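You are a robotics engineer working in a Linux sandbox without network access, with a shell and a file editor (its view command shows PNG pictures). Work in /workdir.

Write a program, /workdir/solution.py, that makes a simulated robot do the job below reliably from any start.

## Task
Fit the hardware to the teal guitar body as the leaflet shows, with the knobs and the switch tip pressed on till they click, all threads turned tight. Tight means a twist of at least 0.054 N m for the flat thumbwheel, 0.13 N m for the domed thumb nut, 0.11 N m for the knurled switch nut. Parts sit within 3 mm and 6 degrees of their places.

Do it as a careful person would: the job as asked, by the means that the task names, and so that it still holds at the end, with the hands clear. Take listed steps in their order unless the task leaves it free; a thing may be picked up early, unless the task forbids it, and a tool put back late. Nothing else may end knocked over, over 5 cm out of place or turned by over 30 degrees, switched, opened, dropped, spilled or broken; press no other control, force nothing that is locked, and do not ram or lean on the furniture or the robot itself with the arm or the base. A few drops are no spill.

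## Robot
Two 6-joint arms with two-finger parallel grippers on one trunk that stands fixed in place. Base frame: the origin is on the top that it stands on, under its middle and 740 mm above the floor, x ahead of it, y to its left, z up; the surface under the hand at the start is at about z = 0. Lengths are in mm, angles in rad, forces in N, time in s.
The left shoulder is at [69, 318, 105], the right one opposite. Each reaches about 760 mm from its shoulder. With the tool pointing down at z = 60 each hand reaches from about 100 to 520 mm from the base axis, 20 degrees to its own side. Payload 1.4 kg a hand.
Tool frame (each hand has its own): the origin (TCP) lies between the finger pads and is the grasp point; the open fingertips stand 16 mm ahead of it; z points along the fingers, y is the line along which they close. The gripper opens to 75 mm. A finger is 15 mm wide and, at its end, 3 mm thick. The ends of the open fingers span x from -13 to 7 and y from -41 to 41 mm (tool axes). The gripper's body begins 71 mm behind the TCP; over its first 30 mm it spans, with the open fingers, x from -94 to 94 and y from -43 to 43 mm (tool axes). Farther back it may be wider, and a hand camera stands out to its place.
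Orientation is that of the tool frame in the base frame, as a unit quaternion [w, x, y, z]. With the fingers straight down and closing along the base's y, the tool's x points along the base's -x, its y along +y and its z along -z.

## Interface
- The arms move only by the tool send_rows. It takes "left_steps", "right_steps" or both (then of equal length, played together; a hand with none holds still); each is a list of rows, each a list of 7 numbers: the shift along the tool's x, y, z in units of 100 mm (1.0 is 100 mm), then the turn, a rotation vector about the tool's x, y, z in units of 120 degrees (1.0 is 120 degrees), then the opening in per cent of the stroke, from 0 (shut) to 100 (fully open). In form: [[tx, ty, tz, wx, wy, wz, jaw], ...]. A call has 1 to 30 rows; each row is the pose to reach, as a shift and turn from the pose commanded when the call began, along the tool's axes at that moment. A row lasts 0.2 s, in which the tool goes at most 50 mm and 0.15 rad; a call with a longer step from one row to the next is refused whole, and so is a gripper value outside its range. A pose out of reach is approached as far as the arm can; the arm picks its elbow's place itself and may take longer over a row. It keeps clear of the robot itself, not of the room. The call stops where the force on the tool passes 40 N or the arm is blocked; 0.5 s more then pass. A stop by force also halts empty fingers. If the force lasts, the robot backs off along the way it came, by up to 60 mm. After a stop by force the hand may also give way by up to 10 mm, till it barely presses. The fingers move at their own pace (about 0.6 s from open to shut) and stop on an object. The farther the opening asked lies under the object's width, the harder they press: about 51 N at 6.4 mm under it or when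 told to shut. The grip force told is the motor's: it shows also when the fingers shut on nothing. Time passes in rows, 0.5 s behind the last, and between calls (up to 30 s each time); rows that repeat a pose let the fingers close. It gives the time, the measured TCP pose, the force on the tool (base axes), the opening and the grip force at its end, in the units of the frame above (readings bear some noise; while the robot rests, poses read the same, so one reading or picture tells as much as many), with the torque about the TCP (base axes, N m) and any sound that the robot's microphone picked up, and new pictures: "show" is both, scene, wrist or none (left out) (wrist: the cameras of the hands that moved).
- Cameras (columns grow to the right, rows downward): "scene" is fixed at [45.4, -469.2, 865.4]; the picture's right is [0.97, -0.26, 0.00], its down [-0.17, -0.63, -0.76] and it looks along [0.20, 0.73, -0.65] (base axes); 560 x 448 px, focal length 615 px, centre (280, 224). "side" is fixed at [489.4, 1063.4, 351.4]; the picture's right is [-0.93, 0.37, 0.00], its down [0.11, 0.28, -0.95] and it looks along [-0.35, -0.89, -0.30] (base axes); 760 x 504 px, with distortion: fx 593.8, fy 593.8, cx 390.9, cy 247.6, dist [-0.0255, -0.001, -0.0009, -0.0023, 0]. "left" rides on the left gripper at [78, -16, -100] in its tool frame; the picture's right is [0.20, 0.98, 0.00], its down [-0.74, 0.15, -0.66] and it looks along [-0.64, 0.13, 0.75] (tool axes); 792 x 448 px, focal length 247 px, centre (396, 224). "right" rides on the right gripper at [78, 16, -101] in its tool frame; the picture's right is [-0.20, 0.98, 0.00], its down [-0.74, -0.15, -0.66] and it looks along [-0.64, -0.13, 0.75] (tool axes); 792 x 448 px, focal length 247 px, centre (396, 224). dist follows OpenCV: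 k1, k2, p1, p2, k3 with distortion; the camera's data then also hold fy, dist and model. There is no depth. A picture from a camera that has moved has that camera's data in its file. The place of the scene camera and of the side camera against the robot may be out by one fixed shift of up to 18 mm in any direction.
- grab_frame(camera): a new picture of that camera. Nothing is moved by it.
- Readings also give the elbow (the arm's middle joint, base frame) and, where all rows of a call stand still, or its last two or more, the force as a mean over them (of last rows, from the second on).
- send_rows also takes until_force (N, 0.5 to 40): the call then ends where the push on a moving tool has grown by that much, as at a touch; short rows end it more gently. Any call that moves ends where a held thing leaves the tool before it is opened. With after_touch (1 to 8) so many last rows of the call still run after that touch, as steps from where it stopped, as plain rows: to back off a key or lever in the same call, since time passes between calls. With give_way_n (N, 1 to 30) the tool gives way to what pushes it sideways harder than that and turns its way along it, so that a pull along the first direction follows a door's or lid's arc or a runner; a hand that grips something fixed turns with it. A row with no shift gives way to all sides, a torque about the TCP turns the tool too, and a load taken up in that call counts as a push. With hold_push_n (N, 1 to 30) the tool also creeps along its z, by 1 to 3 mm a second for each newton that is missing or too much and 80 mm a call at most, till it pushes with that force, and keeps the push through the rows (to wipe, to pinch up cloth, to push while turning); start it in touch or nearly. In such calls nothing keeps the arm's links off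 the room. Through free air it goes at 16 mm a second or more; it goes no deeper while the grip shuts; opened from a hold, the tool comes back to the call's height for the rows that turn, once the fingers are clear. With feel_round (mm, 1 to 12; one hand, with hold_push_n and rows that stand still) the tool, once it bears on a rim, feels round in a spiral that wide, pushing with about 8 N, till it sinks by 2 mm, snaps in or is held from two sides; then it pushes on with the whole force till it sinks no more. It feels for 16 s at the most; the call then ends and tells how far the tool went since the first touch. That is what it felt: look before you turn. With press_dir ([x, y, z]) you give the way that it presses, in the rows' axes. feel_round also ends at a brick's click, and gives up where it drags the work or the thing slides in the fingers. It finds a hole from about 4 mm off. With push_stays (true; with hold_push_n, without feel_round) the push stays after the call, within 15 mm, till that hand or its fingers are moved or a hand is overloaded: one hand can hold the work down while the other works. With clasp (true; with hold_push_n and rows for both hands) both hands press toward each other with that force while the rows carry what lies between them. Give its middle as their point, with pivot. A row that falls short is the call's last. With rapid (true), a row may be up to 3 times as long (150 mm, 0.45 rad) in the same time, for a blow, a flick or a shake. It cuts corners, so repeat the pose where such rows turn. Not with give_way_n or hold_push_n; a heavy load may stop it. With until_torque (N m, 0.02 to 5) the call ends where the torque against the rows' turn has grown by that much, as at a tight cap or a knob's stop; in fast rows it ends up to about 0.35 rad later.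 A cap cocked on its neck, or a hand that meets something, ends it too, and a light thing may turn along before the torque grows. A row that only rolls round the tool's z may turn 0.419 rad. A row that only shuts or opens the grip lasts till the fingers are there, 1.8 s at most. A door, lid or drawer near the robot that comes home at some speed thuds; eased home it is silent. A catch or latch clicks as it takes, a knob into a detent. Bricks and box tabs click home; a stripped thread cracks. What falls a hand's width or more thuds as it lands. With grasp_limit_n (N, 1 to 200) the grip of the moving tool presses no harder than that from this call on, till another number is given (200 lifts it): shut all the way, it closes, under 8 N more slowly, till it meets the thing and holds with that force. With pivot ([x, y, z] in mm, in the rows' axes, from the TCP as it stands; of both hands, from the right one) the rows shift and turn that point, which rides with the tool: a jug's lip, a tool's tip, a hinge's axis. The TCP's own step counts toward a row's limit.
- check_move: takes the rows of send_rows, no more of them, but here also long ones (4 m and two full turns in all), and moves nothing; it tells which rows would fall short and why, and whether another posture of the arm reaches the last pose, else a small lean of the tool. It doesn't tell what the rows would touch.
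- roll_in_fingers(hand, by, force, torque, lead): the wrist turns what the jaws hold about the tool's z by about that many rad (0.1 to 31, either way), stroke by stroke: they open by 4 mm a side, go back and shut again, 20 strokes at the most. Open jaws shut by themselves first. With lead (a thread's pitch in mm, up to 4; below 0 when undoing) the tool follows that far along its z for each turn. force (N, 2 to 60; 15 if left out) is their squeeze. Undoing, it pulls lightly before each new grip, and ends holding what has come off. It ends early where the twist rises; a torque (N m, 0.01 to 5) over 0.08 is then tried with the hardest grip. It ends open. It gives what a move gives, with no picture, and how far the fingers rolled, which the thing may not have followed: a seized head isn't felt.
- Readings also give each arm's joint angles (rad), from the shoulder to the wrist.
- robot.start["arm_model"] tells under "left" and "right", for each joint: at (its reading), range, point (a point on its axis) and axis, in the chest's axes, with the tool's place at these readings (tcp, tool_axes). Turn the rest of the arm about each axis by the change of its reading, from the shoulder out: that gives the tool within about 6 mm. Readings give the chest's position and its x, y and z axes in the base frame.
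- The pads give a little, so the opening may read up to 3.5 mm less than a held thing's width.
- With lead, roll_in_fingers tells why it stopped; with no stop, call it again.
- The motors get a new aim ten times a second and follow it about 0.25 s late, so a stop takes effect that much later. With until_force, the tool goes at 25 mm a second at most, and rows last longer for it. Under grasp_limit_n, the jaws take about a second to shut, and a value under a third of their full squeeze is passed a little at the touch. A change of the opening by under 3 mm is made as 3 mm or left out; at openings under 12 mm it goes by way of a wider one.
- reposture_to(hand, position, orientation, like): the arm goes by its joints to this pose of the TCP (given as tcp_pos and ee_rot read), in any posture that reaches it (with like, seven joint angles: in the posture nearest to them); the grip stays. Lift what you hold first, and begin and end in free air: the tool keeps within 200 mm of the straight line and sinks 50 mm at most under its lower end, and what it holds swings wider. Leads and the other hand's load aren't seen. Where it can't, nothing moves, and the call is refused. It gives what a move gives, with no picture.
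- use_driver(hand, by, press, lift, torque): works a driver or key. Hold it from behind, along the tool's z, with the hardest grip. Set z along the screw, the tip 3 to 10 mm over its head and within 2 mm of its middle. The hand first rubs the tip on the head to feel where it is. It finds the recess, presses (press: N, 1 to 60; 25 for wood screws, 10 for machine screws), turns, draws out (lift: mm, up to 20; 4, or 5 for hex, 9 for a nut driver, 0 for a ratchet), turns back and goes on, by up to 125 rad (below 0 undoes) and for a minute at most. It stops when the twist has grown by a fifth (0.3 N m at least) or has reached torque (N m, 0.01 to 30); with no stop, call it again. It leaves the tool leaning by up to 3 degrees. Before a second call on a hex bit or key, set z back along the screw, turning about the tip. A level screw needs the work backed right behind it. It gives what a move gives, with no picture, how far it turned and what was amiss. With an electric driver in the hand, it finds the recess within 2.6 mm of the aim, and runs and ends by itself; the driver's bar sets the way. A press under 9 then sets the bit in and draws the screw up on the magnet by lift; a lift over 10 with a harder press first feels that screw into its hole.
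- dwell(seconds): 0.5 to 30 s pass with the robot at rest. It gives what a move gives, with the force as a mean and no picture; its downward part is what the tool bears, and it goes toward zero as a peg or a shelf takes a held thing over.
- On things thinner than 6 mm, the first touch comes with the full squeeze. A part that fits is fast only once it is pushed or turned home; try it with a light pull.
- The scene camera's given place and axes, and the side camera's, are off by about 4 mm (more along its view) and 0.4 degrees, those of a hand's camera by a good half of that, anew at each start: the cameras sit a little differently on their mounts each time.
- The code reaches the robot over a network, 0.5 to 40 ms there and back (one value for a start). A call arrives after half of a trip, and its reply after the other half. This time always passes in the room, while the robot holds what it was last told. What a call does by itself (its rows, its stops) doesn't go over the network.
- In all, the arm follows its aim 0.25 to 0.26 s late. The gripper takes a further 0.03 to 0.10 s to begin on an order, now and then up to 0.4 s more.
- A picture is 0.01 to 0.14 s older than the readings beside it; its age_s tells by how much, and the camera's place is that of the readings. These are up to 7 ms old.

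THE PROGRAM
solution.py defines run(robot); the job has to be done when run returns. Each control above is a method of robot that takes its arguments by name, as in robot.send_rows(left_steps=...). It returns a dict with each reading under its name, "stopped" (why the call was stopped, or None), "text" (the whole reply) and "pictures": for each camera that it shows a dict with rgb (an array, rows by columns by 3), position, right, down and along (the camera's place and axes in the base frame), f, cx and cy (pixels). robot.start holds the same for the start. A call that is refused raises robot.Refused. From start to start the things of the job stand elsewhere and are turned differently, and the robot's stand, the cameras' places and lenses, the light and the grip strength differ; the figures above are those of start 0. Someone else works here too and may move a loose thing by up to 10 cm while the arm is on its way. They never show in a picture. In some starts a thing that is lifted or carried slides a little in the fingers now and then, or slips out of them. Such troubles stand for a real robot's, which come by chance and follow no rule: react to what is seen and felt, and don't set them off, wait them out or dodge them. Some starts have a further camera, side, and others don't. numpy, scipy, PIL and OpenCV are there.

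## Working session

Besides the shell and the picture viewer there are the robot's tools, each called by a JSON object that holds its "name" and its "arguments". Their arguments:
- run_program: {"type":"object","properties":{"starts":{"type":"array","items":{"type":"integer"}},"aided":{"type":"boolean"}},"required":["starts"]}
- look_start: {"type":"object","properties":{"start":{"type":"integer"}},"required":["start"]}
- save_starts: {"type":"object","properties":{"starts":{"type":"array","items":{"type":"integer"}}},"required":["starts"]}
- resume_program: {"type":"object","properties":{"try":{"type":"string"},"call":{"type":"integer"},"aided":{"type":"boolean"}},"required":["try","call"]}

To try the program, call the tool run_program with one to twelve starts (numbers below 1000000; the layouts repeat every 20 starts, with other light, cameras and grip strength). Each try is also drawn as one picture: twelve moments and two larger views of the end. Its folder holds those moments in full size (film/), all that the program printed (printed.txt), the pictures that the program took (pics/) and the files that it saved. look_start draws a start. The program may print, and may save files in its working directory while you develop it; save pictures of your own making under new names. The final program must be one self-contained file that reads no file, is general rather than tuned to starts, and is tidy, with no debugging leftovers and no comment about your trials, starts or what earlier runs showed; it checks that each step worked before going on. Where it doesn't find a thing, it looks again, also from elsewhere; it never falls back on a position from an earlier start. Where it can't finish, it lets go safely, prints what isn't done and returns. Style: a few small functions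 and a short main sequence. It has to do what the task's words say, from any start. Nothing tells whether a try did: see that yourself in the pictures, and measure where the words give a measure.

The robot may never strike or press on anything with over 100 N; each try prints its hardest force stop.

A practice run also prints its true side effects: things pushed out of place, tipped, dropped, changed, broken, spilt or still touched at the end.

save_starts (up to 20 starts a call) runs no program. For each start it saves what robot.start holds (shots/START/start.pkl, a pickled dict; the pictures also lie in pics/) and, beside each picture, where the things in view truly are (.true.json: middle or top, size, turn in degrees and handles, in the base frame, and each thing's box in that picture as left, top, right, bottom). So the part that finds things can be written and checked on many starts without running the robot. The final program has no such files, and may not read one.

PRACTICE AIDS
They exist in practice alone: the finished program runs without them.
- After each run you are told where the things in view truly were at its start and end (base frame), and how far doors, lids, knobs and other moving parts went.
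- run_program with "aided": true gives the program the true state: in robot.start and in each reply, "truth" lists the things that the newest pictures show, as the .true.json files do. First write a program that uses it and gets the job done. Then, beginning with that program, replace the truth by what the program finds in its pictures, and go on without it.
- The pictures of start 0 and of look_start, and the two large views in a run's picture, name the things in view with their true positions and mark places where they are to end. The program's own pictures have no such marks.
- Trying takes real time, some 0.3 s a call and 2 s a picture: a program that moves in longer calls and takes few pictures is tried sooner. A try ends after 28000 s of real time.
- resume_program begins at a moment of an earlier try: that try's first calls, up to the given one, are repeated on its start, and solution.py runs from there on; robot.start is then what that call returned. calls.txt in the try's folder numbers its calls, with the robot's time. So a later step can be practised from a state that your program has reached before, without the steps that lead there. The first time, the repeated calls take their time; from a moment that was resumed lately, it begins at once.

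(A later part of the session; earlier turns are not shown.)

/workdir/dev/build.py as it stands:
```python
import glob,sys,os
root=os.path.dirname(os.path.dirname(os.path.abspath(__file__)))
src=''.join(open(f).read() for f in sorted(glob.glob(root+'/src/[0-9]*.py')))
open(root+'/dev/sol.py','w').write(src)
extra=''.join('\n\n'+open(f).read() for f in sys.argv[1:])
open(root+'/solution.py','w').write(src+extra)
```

```bash
cd /workdir; cat src/70_fetch.py
```

```text
# ------------------------------------------------------------------ fetching parts

# Where the left hand looks for parts from: distance and direction from the arm's foot, roll and stoop.
STATIONS = [(300, 0, -90), (250, -15, -90), (200, -30, -110), (270, -50, -45), (360, -70, -15, 20), (360, -70, 30, 20),
            (200, -60, -45), (175, -50, 0, 20), (200, -45, 0), (380, -25, 0), (250, -15, 45), (175, 0, 0, 20),
            (230, 5, 45), (200, 30, 110), (320, 45, 60), (350, 30, 45), (400, 15, 0), (200, 45, -45), (175, 50, 0, 20)]


@dataclass
class Bench:
    """What is known of the workplace."""
    arms: list
    body: np.ndarray
    leaflet: np.ndarray                          # the left end of its foot; it leans back along x
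    loose: list = field(default_factory=list)    # parts that lie about
    fitted: list = field(default_factory=list)   # parts in their places, in the body's frame
    ground: list = field(default_factory=list)   # points that are known to be on the bench
    missed: list = field(default_factory=list)   # poses from which a hand did not get a part
    awkward: list = field(default_factory=list)  # parts as they lay when they had to be moved first

    def body_outline(self):
        return apply(self.body, np.pad(BODY_OUTLINE, ((0, 0), (0, 1))))[:, :2]

    def from_body(self, points):
        """How far points lie from the body, as seen from above."""
        flat = apply(inv(self.body), points).reshape(-1, 3)
        return np.reshape([-cv2.pointPolygonTest(BODY_OUTLINE, (x, y), True) - BODY_ROUNDING for x, y, _ in flat],
                          np.shape(points)[:-1])

    def from_leaflet(self, points):
        x, y, z = apply(inv(self.leaflet), points).T
        return np.maximum(0.58 * z - x, y)

    def room(self, points, but=None):
        """The least distance between the points of a hand and the things round it."""
        pegs = [Part(TIP, shift(*at, 10)) for at in [SWITCH, *POSTS, *STUDS]] + [Part(TIP, shift(*at, -4)) for at in POTS]
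        things = [part for part in self.loose if part is not but]
        things += [Part(part.kind, self.body @ part.pose) for part in self.fitted + pegs]
        gaps = [self.from_leaflet(points)]
        if points[:, 2].min() < BODY_HEIGHT - 15:
            gaps.append(np.maximum(self.from_body(points), points[:, 2] - BODY_HEIGHT))
        return np.min(gaps + [np.maximum(part.distance(points), points[:, 2] - part.top) for part in things])

    def note(self, sightings):
        """Add parts that were seen to the known ones."""
        self.loose = sift([part for part in sightings if self.from_leaflet(part.pose[:3, 3]) > 15
                           and self.from_body(part.pose[:3, 3]) > 0] + self.loose)
        self.ground += [part.place for part in self.loose if part.score > 0.85]
        for part in self.loose:
            part.pose = upright(part.pose)


def survey(bench, kinds, round_number):
    """Look over the bench for parts; every round looks from other places."""
    arm, sightings = bench.arms[0], []
    arm.get_ready(STROKE)
    for radius, out, *turns in STATIONS:
        with contextlib.suppress(Trouble):
            view = look_from(arm, radius + 12 * np.sin(2 * round_number), out + 9 * np.sin(round_number), *turns)
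            sightings += parts_in(view, kinds, min(0.62, 0.67 - 0.05 * round_number))
    bench.loose = [part for part in bench.loose if part.kind not in kinds]
    bench.note(sightings)


def find(bench, kind):
    for round_number in range(1, 5):
        for part in bench.loose:
            if part.kind in rests_of(kind):
                return part
        if round_number < 4:
            survey(bench, rests_of(kind), round_number)
    raise Lost(f'the {kind.name} was not found')


def strays(bench, views, kind, area):
    """Parts of a kind that some views show in an area, on the bench or on the body, however they lie."""
    known = [Part(part.kind, bench.body @ part.pose) for part in bench.fitted] + bench.loose
    for view, rest, on_body in itertools.product(views, rests_of(kind), (False, True)):
        for part in matches(view, rest, shift(*area[:2, 3], BODY_HEIGHT) if on_body else area, (130, 130)):
            if (part.score > 0.6 and (bench.from_body(part.pose[:3, 3]) < 0) == on_body
                    and all(other.distance(part.pose[:3, 3]) > 0 for other in known)
                    and (on_body or has_finish(view, rest, inv(view.camera) @ part.pose))):
                yield seen_in_all(views, part)


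def look_round(bench, arm, kind, heading=(0, 0, 0)):
    """Look from several sides for a part that has gone astray near a hand.
    If it lies on its side, a likely heading tells one end from the other."""
    area, views = shift(*arm.hand[:2, 3], arm.table), []
    arm.get_ready(STROKE)
    for ahead, roll in ((0, 0), (-20, 80), (60, 0), (-20, -80), (-60, 0)):
        with contextlib.suppress(Trouble):
            joints = arm.over(area @ turn(bearing(area[:2, 3] - arm.foot) + roll) @ shift(ahead))
            if bench.from_leaflet(apply(arm.hand_at(joints), hand_points(STROKE))).min() > 15:
                arm.travel(joints)
                views.append(arm.look())
    found = [part for part in strays(bench, views, kind, area) if part.score > 0.5]
    found.sort(key=lambda part: 0.1 * (part.kind.tipped == 90 and part.pose[:3, 0] @ heading < 0) - part.merit)
    log('    dropped', [(part.kind.tipped, *part.pose[:3, 3].round().tolist(), round(float(part.score), 2)) for part in found[:12]])
    bench.loose[:0] = found[:1]


def opening_for(kind):
    return kind.size[1] + 14


def grips(bench, arm, part, leans):
    """Poses of a hand round a part, with a fingertip level with its foot, each with its awkwardness.
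    The hand is tipped back and aside by one of some pairs of angles."""
    kind, outward, opening = part.kind, part.place - arm.foot, opening_for(part.kind)
    places = (0, -25, 25) if kind.size[0] > 3 * kind.size[1] else (0,)
    for roll, along, (back, aside) in itertools.product(range(0, 360, 15 if kind.round else 180), places, leans):
        roll += back + aside if kind.round else 0   # so that neighbouring leans try rolls in between
        sideways = abs(np.sin(rad(aside)))
        hand = part.pose @ shift(along, 0, sideways * opening / 2) @ turn(roll) @ turn(aside, (1, 0, 0)) @ leant(back)
        away = abs((bearing(hand[:3, 0]) - bearing(outward) + 180) % 360 - 180)
        if away < 118 and norm(outward) < 680 and sideways * (kind.size[1] + 7) < kind.size[2] - 2:
            crowding = np.exp(-bench.room(apply(hand, hand_points(opening)), part) / 2.5)
            misses = sum(norm(untwist(inv(miss) @ hand) / spread(15, 15, 15, 8, 20)) < 1 for miss in bench.missed)
            yield 60 * sideways + 50 * crowding + 12 * misses + abs(along) / 2 + away / 60, hand


def can_turn_over(kind, held):
    """Whether a hand stays off the bench when it stands a part on its edge."""
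    return apply(kind.on_edge() @ inv(held), GRIPPER)[:, 2].min() > 2


def good_grip(bench, arm, part, lean):
    """The best pose of a hand, tipped back by lean, for taking a part; or None.
    A part that has fallen over is taken in such a way that the hand can turn it over."""
    kind = part.kind
    leans = [lean] if not kind.tipped else [36, -36] if kind.small else [0]
    choices = [(cost, hand) for cost, hand in grips(bench, arm, part, [(back, 0) for back in leans])
               if cost < 18 and (not kind.tipped or can_turn_over(kind, inv(hand) @ part.pose))]
    return next((hand for _, hand in sorted(choices, key=lambda choice: choice[0]) if arm.berth(hand) == BERTH), None)


def any_grip(bench, part):
    """An arm that gets at a part, with its fingers pointing outward or in under the robot; and the pose of its hand."""
    choices = []
    for arm in bench.arms:
        arm.get_ready(opening_for(part.kind))
        way = arm.to_robot(part.pose) if norm(part.place - arm.foot) < 400 else part.place - arm.foot
        choices += [(cost + tilt(hand), arm, hand) for cost, hand in
                    grips(bench, arm, part, itertools.product(span(36, 6), span(30, 6))) if hand[:2, 2] @ way <= 0]
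    least, best = 130, None
    for cost, arm, hand in sorted(choices, key=lambda choice: choice[0]):
        if cost < least:
            cost += 4 * (BERTH - arm.berth(hand))
        if cost < least:
            least, best = cost, (arm, hand)
    if best is None:
        bench.loose.remove(part)
        raise Trouble(f'the {part.kind.name} is out of reach')
    return best


def see_standing(view, part, reach):
    """Bring up to date where a part stands, given its height."""
    kind = part.kind
    rough = view.snap(kind, inv(view.camera) @ part.pose, span(reach), span(reach))
    fit = view.fit(kind.shape, rough, spread(1, 1, 0.01, 0.01, 0.01 if kind.round else 2), (3, 2, 2))
    log('    part', show(view.camera @ fit.pose), 'like %.2f' % view.likeness(kind, fit.pose))
    if view.likeness(kind, fit.pose) < 0.4:
        raise Trouble(f'the {kind.name} is no longer where it was')
    part.pose = upright(view.camera @ fit.pose)


def spot_again(view, part):
    """Look for a part where it was last seen."""
    kind, height = part.kind, part.pose[2, 3]
    nudged = view.camera @ view.snap(kind, inv(view.camera) @ part.pose, span(12, 1), span(12, 1))
    near = [seen for seen in [match(view, kind, nudged), *matches(view, kind, shift(*part.pose[:3, 3]), (75, 75))]
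            if norm(seen.place - part.place) < max(20, kind.size[0] / 3) and seen.score > 0.5]
    if not near:
        raise Trouble(f'the {kind.name} is no longer where it was')
    best = max(near, key=lambda seen: seen.score).pose
    turned = 0 if kind.round else (bearing(best[:3, 0]) - bearing(part.pose[:3, 0]) + 90) % 180 - 90
    log('    spot', show(best), 'score %.2f moved' % max(seen.score for seen in near), best[:2, 3] - part.place, turned)
    part.pose = shift(*best[:2, 3], height) @ turn(bearing(part.pose[:3, 0]) + turned)


def lowest_tip(arm):
    return apply(arm.hand, [(x, y * arm.gap / 2, 0) for x in (-6, 6) for y in (-1, 1)])[:, 2].min()


def land_round(arm, part, grip):
    """Set the open fingertips down on both sides of a part, on what it stands on."""
    kind, level = part.kind, part.pose[2, 3]
    arm.move(*[poised(part.pose @ grip, max(HOVER, kind.size[2] + 10))] * 3, step=20)
    view = arm.look()
    spot_again(view, part)
    sightline = part.pose[:3, 3] - view.camera[:3, 3]
    for attempt in range(5):
        for height, step in ((kind.size[2] + 12, 10), (max(kind.size[2] + 2, 12), 8), (6, 6)):
            arm.move(poised(part.pose @ grip, height), step=step)
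        arm.press(3, 5)
        if lowest_tip(arm) > level + 5:
            arm.press(3, 5)
        landed = lowest_tip(arm) < level + max(7, 0.45 * kind.size[2]) + 2 * attempt
        if landed:
            part.pose[:3, 3] += sightline * (lowest_tip(arm) - part.pose[2, 3]) / sightline[2]
        see_standing(arm.look(), part, 6)
        off = (inv(part.pose @ grip) @ arm.hand)[:2, 3]
        log('    landed', landed, off)
        if landed and norm(off) < (3.5 if kind.round else 5):
            return
        arm.lift(kind.size[2] + 14)
    raise Trouble(f'the fingers do not get round the {kind.name}')


def close_on(arm, part, grip, height):
    """Shut the fingers on a part, at a height over its foot; returns how it should lie in the hand."""
    kind, on_bench = part.kind, part.pose[2, 3] < BODY_HEIGHT / 2
    if on_bench:
        part.pose[2, 3] = arm.table
    land_round(arm, part, grip)
    raised = shift(z=height) @ arm.hand
    for _ in range(3):
        if raised[2, 3] - arm.hand[2, 3] > 1.2:
            arm.move(raised, step=5)
    held = inv(arm.hand) @ part.pose
    arm.set_fingers(0)
    least = 3 if kind.tipped else kind.size[1] - 4.6
    if not least < arm.gap < kind.size[1] + 2 + abs(held[1, 2]) * kind.size[2]:
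        raise Trouble(f'the fingers missed the {kind.name}')
    if on_bench:
        arm.table = (arm.table + part.pose[2, 3]) / 2
    if height:
        arm.press(3, 3)
        held[2, 3] = (inv(arm.hand) @ part.pose)[2, 3] - 0.6
    held = turn(np.degrees(np.arcsin(held[1, 2])), (1, 0, 0)) @ held
    return shift(y=-held[1, 3]) @ held @ turn(90 - (bearing(held[:3, 0]) + 90) % 180)


def take(bench, arm, part, hand, height=0):
    """Pick a part up."""
    arm.go_over(hand)
    bench.loose.remove(part)
    try:
        arm.load = Part(part.kind, close_on(arm, part, inv(part.pose) @ hand, height))
    except Trouble:
        bench.missed.append(hand)
        arm.set_fingers(opening_for(part.kind))
        look_round(bench, arm, part.kind)
        raise
    arm.taken = arm.hand
    arm.lift(HOVER)


def see_load(arm, view, tolerance=1.2):
    """How a part lies in the hand. It may have shifted along the pads, but by no more than a tolerance."""
    load = arm.load
    rough = view.snap(load.kind, inv(arm.mount) @ load.pose, span(4), [0])
    fit = view.fit(load.kind.shape, rough, spread(1, 0.25, 0.01, 0.01, 0.01 if load.kind.round else 0.4), (3, 2, 2))
    log('    held', load.pose[:3, 3], show(arm.mount @ fit.pose), 'like %.2f sup %.2f' % (view.likeness(load.kind, fit.pose), fit.support))
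    pose = arm.mount @ fit.pose
    if view.likeness(load.kind, fit.pose) < 0.3 or norm(pose[:3, 3] - load.pose[:3, 3]) > tolerance:
        raise Trouble(f'the {load.kind.name} slid in the fingers')
    return pose


def let_go(arm, opening):
    arm.load = None
    arm.set_fingers(opening)
    arm.lift(30)


def free_spots(bench, kind, arms):
    """Poses on the bench with room for a part, in easy reach of some arms; the best first."""
    ground = cv2.convexHull(np.float32([*bench.ground, *bench.body_outline(), bench.arms[0].foot, (0, 0)]))
    poses = np.array([shift(x, y) @ turn(yaw) for x in range(110, 420, 20) for y in range(-140, 600, 20)
                      if np.hypot(x, y) > 135 and all(200 < norm(arm.foot - [x, y]) < 425 for arm in arms)
                      and cv2.pointPolygonTest(ground, (x, y), True) > kind.size[0] / 2 + 10
                      for yaw in range(0, 360, 30)])
    sole = kind.footprint()[::3]
    soles = np.array([apply(pose, np.vstack([sole * [x, y, 1] for x in (1, 0.5, 0) for y in (1, 0)])) for pose in poses])
    shunned = bench.loose + [part for part in bench.awkward if part.kind is kind]
    free = np.hstack([bench.from_body(soles[:, :len(sole)]), *(part.distance(soles) for part in shunned)]).min(1)
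    farthest = np.max([norm(poses[:, :2, 3] - arm.foot, axis=1) for arm in arms], axis=0)
    return poses[[k for k in np.argsort(abs(farthest - 280) / 20 - np.minimum(free, 35)) if free[k] > 12]]


def resting_pose(bench, giver, taker, lean):
    """The pose of a hand for standing its load on a free spot, from which an arm can take it well; or else for
    putting it back. A part that had fallen over is stood on an edge, so that it drops on to its next side."""
    kind, held = giver.load.kind, giver.load.pose
    stances = [kind.on_edge(), shift()] if kind.tipped and can_turn_over(kind, held) else [shift()]
    for stance, pose in itertools.product(stances, free_spots(bench, kind, (giver, taker))):
        hand = pose @ stance @ inv(held)
        if (giver.joints_for(hand) is not None and bench.room(giver.underside(hand, opening_for(kind))) > 8
                and giver.berth(hand) == BERTH and good_grip(bench, taker, Part(kind, pose), lean) is not None):
            return shift(z=giver.table) @ hand
    return giver.taken


def hand_over(bench, giver, taker, lean=0):
    """Set a held part down for an arm to take."""
    kind, hand = giver.load.kind, resting_pose(bench, giver, taker, lean)
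    giver.go_over(hand)
    giver.move(poised(hand, HOVER), shift(z=10) @ hand)
    giver.press(5, 6)
    pose = giver.hand @ giver.load.pose
    log('    set down', show(pose))
    let_go(giver, kind.size[1] + 9)
    if tilt(pose) > 30:
        look_round(bench, giver, kind, pose[:3, 0] * (1 if kind.tipped == 180 else -1))
    else:
        bench.loose.insert(0, Part(kind, upright(pose)))


def fetch(bench, arm, kind, lean):
    """Get an upright part into a hand that is tipped back by lean, by way of a better spot if need be."""
    for _ in range(4):
        part = find(bench, kind)
        taker = bench.arms[0] if part.kind.tipped else arm
        taker.get_ready(opening_for(part.kind))
        giver, hand = taker, good_grip(bench, taker, part, lean)
        if hand is None:
            giver, hand = any_grip(bench, part)
            take(bench, giver, part, hand)
            bench.awkward.append(part)
        else:
            take(bench, taker, part, hand, part.kind.grip)
            if not part.kind.tipped:
                arm.load.pose = see_load(arm, arm.look(), 2.2)
                return
        hand_over(bench, giver, taker, lean)
    raise Trouble(f'the {kind.name} is not ready to be taken')
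```

```bash
cd /workdir; cat src/80_fit.py src/90_main.py
```

```text
# ------------------------------------------------------------------ fitting parts to the body

FIRST_TURN = 120
SCREW_LEAN = 12.0     # brings the wrist over the fingertips, so that the arm stays still while the hand turns
SCREW_REACH = 445.0   # further out, the hand wanders as it turns


def see_body(bench, arm, covered=()):
    """Bring the body's pose up to date by a look at its features, of which parts may cover some."""
    view = arm.look()
    hidden = view.hidden.copy()
    if arm.load:
        view.hide([arm.load.kind.volume()], inv(arm.mount) @ arm.load.pose)
    screens = [apply(part.pose, part.kind.volume()) for part in [*bench.fitted, *covered]]
    guess = inv(view.camera) @ shift(*bench.body[:2, 3], BODY_HEIGHT) @ turn(bearing(bench.body[:3, 0]))
    fit = view.fit(CAVITIES + PEGS, guess, spread(3, 3, 1.5, 0.5, 1), (8, 6, 4, 3, 2, 2), screens, True)
    log('    body', show(view.camera @ fit.pose), 'edges %d sup %.2f' % (fit.edges, fit.support))
    if fit.support < 0.5:
        fit = max(fit, fit_body(view, spot_body(view), screens), key=lambda fit: fit.support)
        log('    BODY', show(view.camera @ fit.pose), 'edges %d sup %.2f' % (fit.edges, fit.support))
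    if fit.support < 0.4 or fit.edges < 25:
        raise Trouble('the body is not seen clearly')
    bench.body, view.hidden = view.camera @ fit.pose, hidden
    return view


def placing(bench, arm, step, held):
    """How easily an arm puts a part in its place, and the turn of the part about the vertical that suits it best."""
    yaws = np.arange(0, 360, 12 if step.kind.round else 180)
    ease = np.full(len(yaws), -1.0)
    for k, yaw in enumerate(yaws):
        hand = bench.body @ step.pose(step.entry + 5) @ turn(yaw) @ inv(held)
        out = hand[:2, 3] - arm.foot
        joints = arm.joints_for(hand) if hand[:2, 0] @ out > -0.5 * norm(out) and norm(out) < 560 else None
        if joints is not None:
            ease[k] = min((joints - arm.limits[:, 0]).min(), (arm.limits[:, 1] - joints).min())
    if step.starts_on_top:
        ease = np.min([np.roll(ease, k) for k in range(FIRST_TURN // 12 + 1)], axis=0)
    return ease.max(), yaws[ease.argmax()]


def choose_arm(bench, step):
    """The arm for a step, and how far its hand has to be tipped back to reach."""
    place = apply(bench.body, [*step.at, 0])[:2]
    arms = sorted(bench.arms, key=lambda arm: max(norm(place - arm.foot), SCREW_REACH) if step.torque else 0)
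    for lean, arm in itertools.product((0, SCREW_LEAN, 20), arms):
        if placing(bench, arm, step, inv(shift(z=step.kind.grip) @ leant(lean)))[0] > 0.06:
            return arm, lean
    raise Trouble(f'the place of the {step.kind.name} is out of reach')


def load_on_body(bench, arm, step):
    """Where the held part is, from its place on the body's top."""
    return (inv(bench.body @ step.pose(0)) @ arm.hand @ arm.load.pose)[:3, 3]


def catches(bench, arm, step):
    """Start a held nut on its thread, and try it with a light pull; a longer one if it has hardly gone in."""
    axis = shift(*(arm.hand @ arm.load.pose)[:3, 3])
    poses = [axis @ turn(-angle) @ inv(axis) @ arm.hand for angle in range(8, FIRST_TURN + 1, 8)]
    arm.move(*poses, **arm.bearing_down(3))
    see_body(bench, arm)
    before = load_on_body(bench, arm, step)
    arm.move(shift(z=14 if before[2] < step.entry - 0.6 else 23) @ arm.hand, step=3.6)
    see_body(bench, arm)
    log('    pull', before, load_on_body(bench, arm, step))
    return load_on_body(bench, arm, step)[2] - before[2] < 2.2


def goes_on(bench, arm, step):
    """Whether a part that has been set down on its place has found its peg or cavity."""
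    depth = step.entry - load_on_body(bench, arm, step)[2]
    if step.starts_on_top:
        return depth > -1.3 and catches(bench, arm, step)
    if step.clicks or not 1 < depth < 3.5:
        return depth > 1
    arm.press(5, 4)
    return step.entry - load_on_body(bench, arm, step)[2] > 3.5


def likeliest_offset(misses, play):
    """Where a part with some play most likely goes on, from where it is seen to belong, after some misses."""
    grid = np.array(list(itertools.product(span(4), repeat=2)))
    belief = (1 + norm(grid, axis=1) ** 2) ** -2
    for miss in misses:
        belief *= 1 - 0.9 * np.exp(-(norm(grid - miss, axis=1) / play) ** 4)
    return grid[(np.exp(-norm(grid[:, None] - grid, axis=2) ** 2 / 1.6) @ belief).argmax()]


def insert(bench, arm, step):
    """Carry the held part to its place, and try till it goes on there."""
    yaw = placing(bench, arm, step, arm.load.pose)[1]
    log('    ease', *placing(bench, arm, step, arm.load.pose))
    misses, play = [], 0.45 if step.kind is JACK else 1.1

    def aim():
        place = bench.body @ step.pose(step.entry + 3) @ shift(*likeliest_offset(misses, play))
        return place @ turn(yaw) @ inv(arm.load.pose)

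    def sight():
        see_load(arm, see_body(bench, arm))

    arm.go_over(aim())
    arm.load.pose = see_load(arm, see_body(bench, arm), 1.5)
    while len(misses) < 12:
        arm.steer(aim, sight)
        Arm.clicked = False
        arm.press(4, 4)
        see_body(bench, arm)
        offset = load_on_body(bench, arm, step)[:2]
        log('    AT', likeliest_offset(misses, play), load_on_body(bench, arm, step))
        if goes_on(bench, arm, step):
            return
        misses.append(offset)
    raise Trouble(f'the {step.kind.name} does not go on')


def lower(bench, arm, step):
    """Let a part down as far as the hand can go with it."""
    for _ in range(4):
        before = load_on_body(bench, arm, step)[2]
        if before < max(step.seat, -step.kind.grip) + 2 or arm.clicked:
            return
        arm.press(5, int(np.clip((before - step.seat) / 2, 3, 10)))
        log('    at', load_on_body(bench, arm, step))
        if before - load_on_body(bench, arm, step)[2] < 1:
            return


def click_on(arm):
    """Press ever harder, till there is a click."""
    for force in (9, 15, 22, 30, 30):
        if not arm.clicked:
            arm.press(force, 6)
            log('    at', arm.hand[2, 3], arm.force)
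    if not arm.clicked:
        with contextlib.suppress(Trouble):
            arm.move(shift(z=-8) @ arm.hand, step=2)
    arm.press(2, 8)


def press_home(bench, arm, step):
    """Press on the top of a part that stands on its place, with the fingertips."""
    kind = step.kind
    arm.opening = {RING: 40, WASHER: 20}.get(kind, 0)
    under = shift(z=-kind.size[2])
    yaw = placing(bench, arm, step, under @ leant(-SCREW_LEAN))[1]
    arm.go_over(bench.body @ step.pose(0) @ turn(yaw))
    see_body(bench, arm)
    hand = step.pose(step.entry + 3) @ turn(yaw) @ inv(under) @ leant(SCREW_LEAN)
    arm.steer(lambda: bench.body @ hand, lambda: see_body(bench, arm))
    arm.press(8, 9)
    if step.clicks:
        click_on(arm)
    let_go(arm, arm.opening)


def stroke_of(bench, arm, step):
    """The longest clockwise series of hand poses round a nut that an arm can go through."""
    centre = apply(bench.body, [*step.at, step.seat + 0.3 * step.kind.size[2] + 0.7])
    outward = bearing(centre[:2] - arm.foot)
    poses = [shift(*centre) @ turn(outward - roll) @ leant(SCREW_LEAN) for roll in span(112, 16)]
    runs = itertools.groupby(poses, key=lambda pose: arm.joints_for(pose, 0.025) is not None)
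    stroke = max((list(run) for reachable, run in runs if reachable), key=len, default=[])
    if len(stroke) < 4:
        raise Trouble(f'the place of the {step.kind.name} is out of reach')
    return stroke


def screw(bench, arm, step):
    """Run a nut down its thread, stroke by stroke, till it is tight."""
    nut, turned, stops = Part(step.kind, step.pose(step.seat + 2)), 0, 0
    arm.load = None
    while turned < 10 * 360:
        stroke = stroke_of(bench, arm, step)
        here = np.argmin([norm(untwist(inv(pose) @ arm.hand)[3:]) for pose in stroke])
        arm.set_fingers(step.kind.size[1] + 11)
        arm.move(*[shift(z=3) @ pose for pose in stroke[here:0:-1]], stroke[0], rapid=True)
        see_body(bench, arm, [nut])
        stroke = stroke_of(bench, arm, step)
        for _ in range(3):
            off = (inv(stroke[0]) @ arm.hand)[:3, 3]
            log('    off', off)
            if norm(off[:2]) > 10:
                raise Trouble(f'the fingers have strayed from the {step.kind.name}')
            if (abs(off) < [2.5, 3, 1.3]).all():
                break
            arm.move(stroke[0], step=1.5)
        arm.set_fingers(0)
        if abs(arm.gap + 1.5 - step.kind.size[1]) > 3.5:
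            raise Trouble(f'the {step.kind.name} came off')
        before = arm.joints[5]
        arm.move(*stroke[1:], rapid=True, until_torque=1.6 * step.torque + 0.05)
        last = np.degrees(abs(arm.joints[5] - before))
        turned, stops = turned + last, stops + 1 if arm.reply['stopped'] else 0
        log('    turned', last, turned, arm.reply[arm.side + '_wrist_torque'], show(inv(bench.body @ step.pose(0)) @ arm.hand))
        if stops > 1 and last < 30:
            return
    raise Trouble(f'the {step.kind.name} does not get tight')


def screw_again(bench, arm, step):
    """Come down round a nut that is on its thread, and screw it tight."""
    arm.opening = step.kind.size[1] + 11
    arm.go_over(stroke_of(bench, arm, step)[0])
    see_body(bench, arm)
    arm.steer(lambda: stroke_of(bench, arm, step)[0], lambda: see_body(bench, arm))
    screw(bench, arm, step)
    let_go(arm, step.kind.size[1] + 9)


def seen_height(bench, view, step):
    """How well a view shows a part on its place, and at what height."""
    kind, found = step.kind, []
    play = 0.3 if kind.round else 0.7
    for height in np.arange(step.seat, step.entry + 3, 2.5):
        shape = [np.maximum(solid, [-999, -999, -height]) for solid in kind.shape]
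        guess = inv(view.camera) @ bench.body @ step.pose(height)
        pose = view.fit(shape, guess, spread(play, play, 1.5, 1, 0.01 if kind.round else 1), (3, 2, 2)).pose
        found.append((view.agreement(shape, pose).mean(), (inv(bench.body) @ view.camera @ pose)[2, 3]))
    log('    sits', np.array(found).T)
    return max(found)


# ------------------------------------------------------------------ the job

def is_on(bench, step):
    return len(bench.fitted) > LEAFLET.index(step)


def put_on(bench, arm, step):
    """Put the held part on its place and make it fast there."""
    insert(bench, arm, step)
    bench.fitted.append(Part(step.kind, step.pose(step.seat)))
    try:
        if not step.starts_on_top:
            lower(bench, arm, step)
        if step.clicks:
            click_on(arm)
        if step.torque:
            screw(bench, arm, step)
    finally:
        let_go(arm, step.kind.size[1] + 9)


def inspect(bench, arm, step):
    """The height at which a part stands on its place. A doubtful look is repeated from other sides."""
    looks = [seen_height(bench, see_body(bench, arm), step)]
    for roll in (50, -50):
        match, height = looks[-1]
        if match > 0.6 and height < step.seat + 3:
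            return height
        place = apply(bench.body, [*step.at, 0])[:2]
        arm.go_over(shift(*place) @ turn(bearing(place - arm.foot) + roll))
        looks.append(seen_height(bench, see_body(bench, arm), step))
    match, height = max(looks)
    if match < 0.5:
        bench.fitted.pop()
        look_round(bench, arm, step.kind)
        raise Trouble(f'the {step.kind.name} is not on its place')
    return height


def is_home(bench, arm, step):
    return inspect(bench, arm, step) < step.seat + 3 and (arm.clicked or not step.clicks)


def fit_part(bench, step):
    """Do one step of the leaflet, or what is left of it, and check it."""
    arm, lean = choose_arm(bench, step)
    log('    arm', arm.side, lean)
    if is_on(bench, step):
        arm.go_over(stroke_of(bench, arm, step)[0])
        if is_home(bench, arm, step) and not step.torque:
            return
        (screw_again if step.torque else press_home)(bench, arm, step)
    else:
        if not arm.load:
            fetch(bench, arm, step.kind, lean)
            checkpoint(bench, step)
        put_on(bench, arm, step)
    if not is_home(bench, arm, step):
        raise Trouble(f'the {step.kind.name} is not home')


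def free_hands(bench):
    """Stand on the bench what a hand still holds, and open the fingers."""
    for arm in bench.arms:
        if arm.load:
            arm.set_fingers(0)
        if arm.load and arm.gap > 2:
            hand_over(bench, arm, arm)
        elif arm.load:
            kind, arm.load = arm.load.kind, None
            look_round(bench, arm, kind)
        elif arm.opening == 0:
            let_go(arm, min(arm.gap + 9, STROKE))


def persist(action, tries):
    """Do something, and begin it anew as long as it runs into trouble."""
    for _ in range(tries):
        try:
            return action()
        except Trouble as trouble:
            log('TROUBLE', trouble)
            reason = trouble
    raise Lost(reason)


def do_step(bench, step):
    free_hands(bench)
    fit_part(bench, step)


def set_up(arms):
    """Find the body, the leaflet behind it and the parts."""
    body = study_body(arms[::-1], find_body(arms))
    bench = Bench(arms, body, body @ LEAFLET_FOOT)
    calibrated(bench)
    survey(bench, KINDS, 0)
    return bench


def withdraw(arms, bench):
    """Put down what is still held, and take the hands clear."""
    with contextlib.suppress(Lost):
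        if bench:
            persist(lambda: free_hands(bench), 3)
    for arm in arms:
        with contextlib.suppress(Lost):
            persist(arm.rise, 3)


def run(robot):
    arms = [Arm(robot, 'left'), Arm(robot, 'right')]
    arms[0].partner, arms[1].partner = arms[::-1]
    bench, to_do = None, list(LEAFLET)
    try:
        bench = persist(lambda: set_up(arms), 2)
        while to_do:
            checkpoint(bench, to_do[0])
            persist(lambda: do_step(bench, to_do[0]), 12)
            to_do.pop(0)
    except Lost as reason:
        print(f'Stopped because {reason}. Not fitted:', ', '.join(step.kind.name for step in to_do))
    withdraw(arms, bench)
```

```bash
cd /workdir/dev && python3 build.py dbg.py e_mech.py && wc -l ../solution.py && cat e_mech.py
```

```text
1715 ../solution.py
_run = run
def run(robot):
    try: _run(Spy(robot))
    except Exception: log(traceback.format_exc()); print('CRASH')
```

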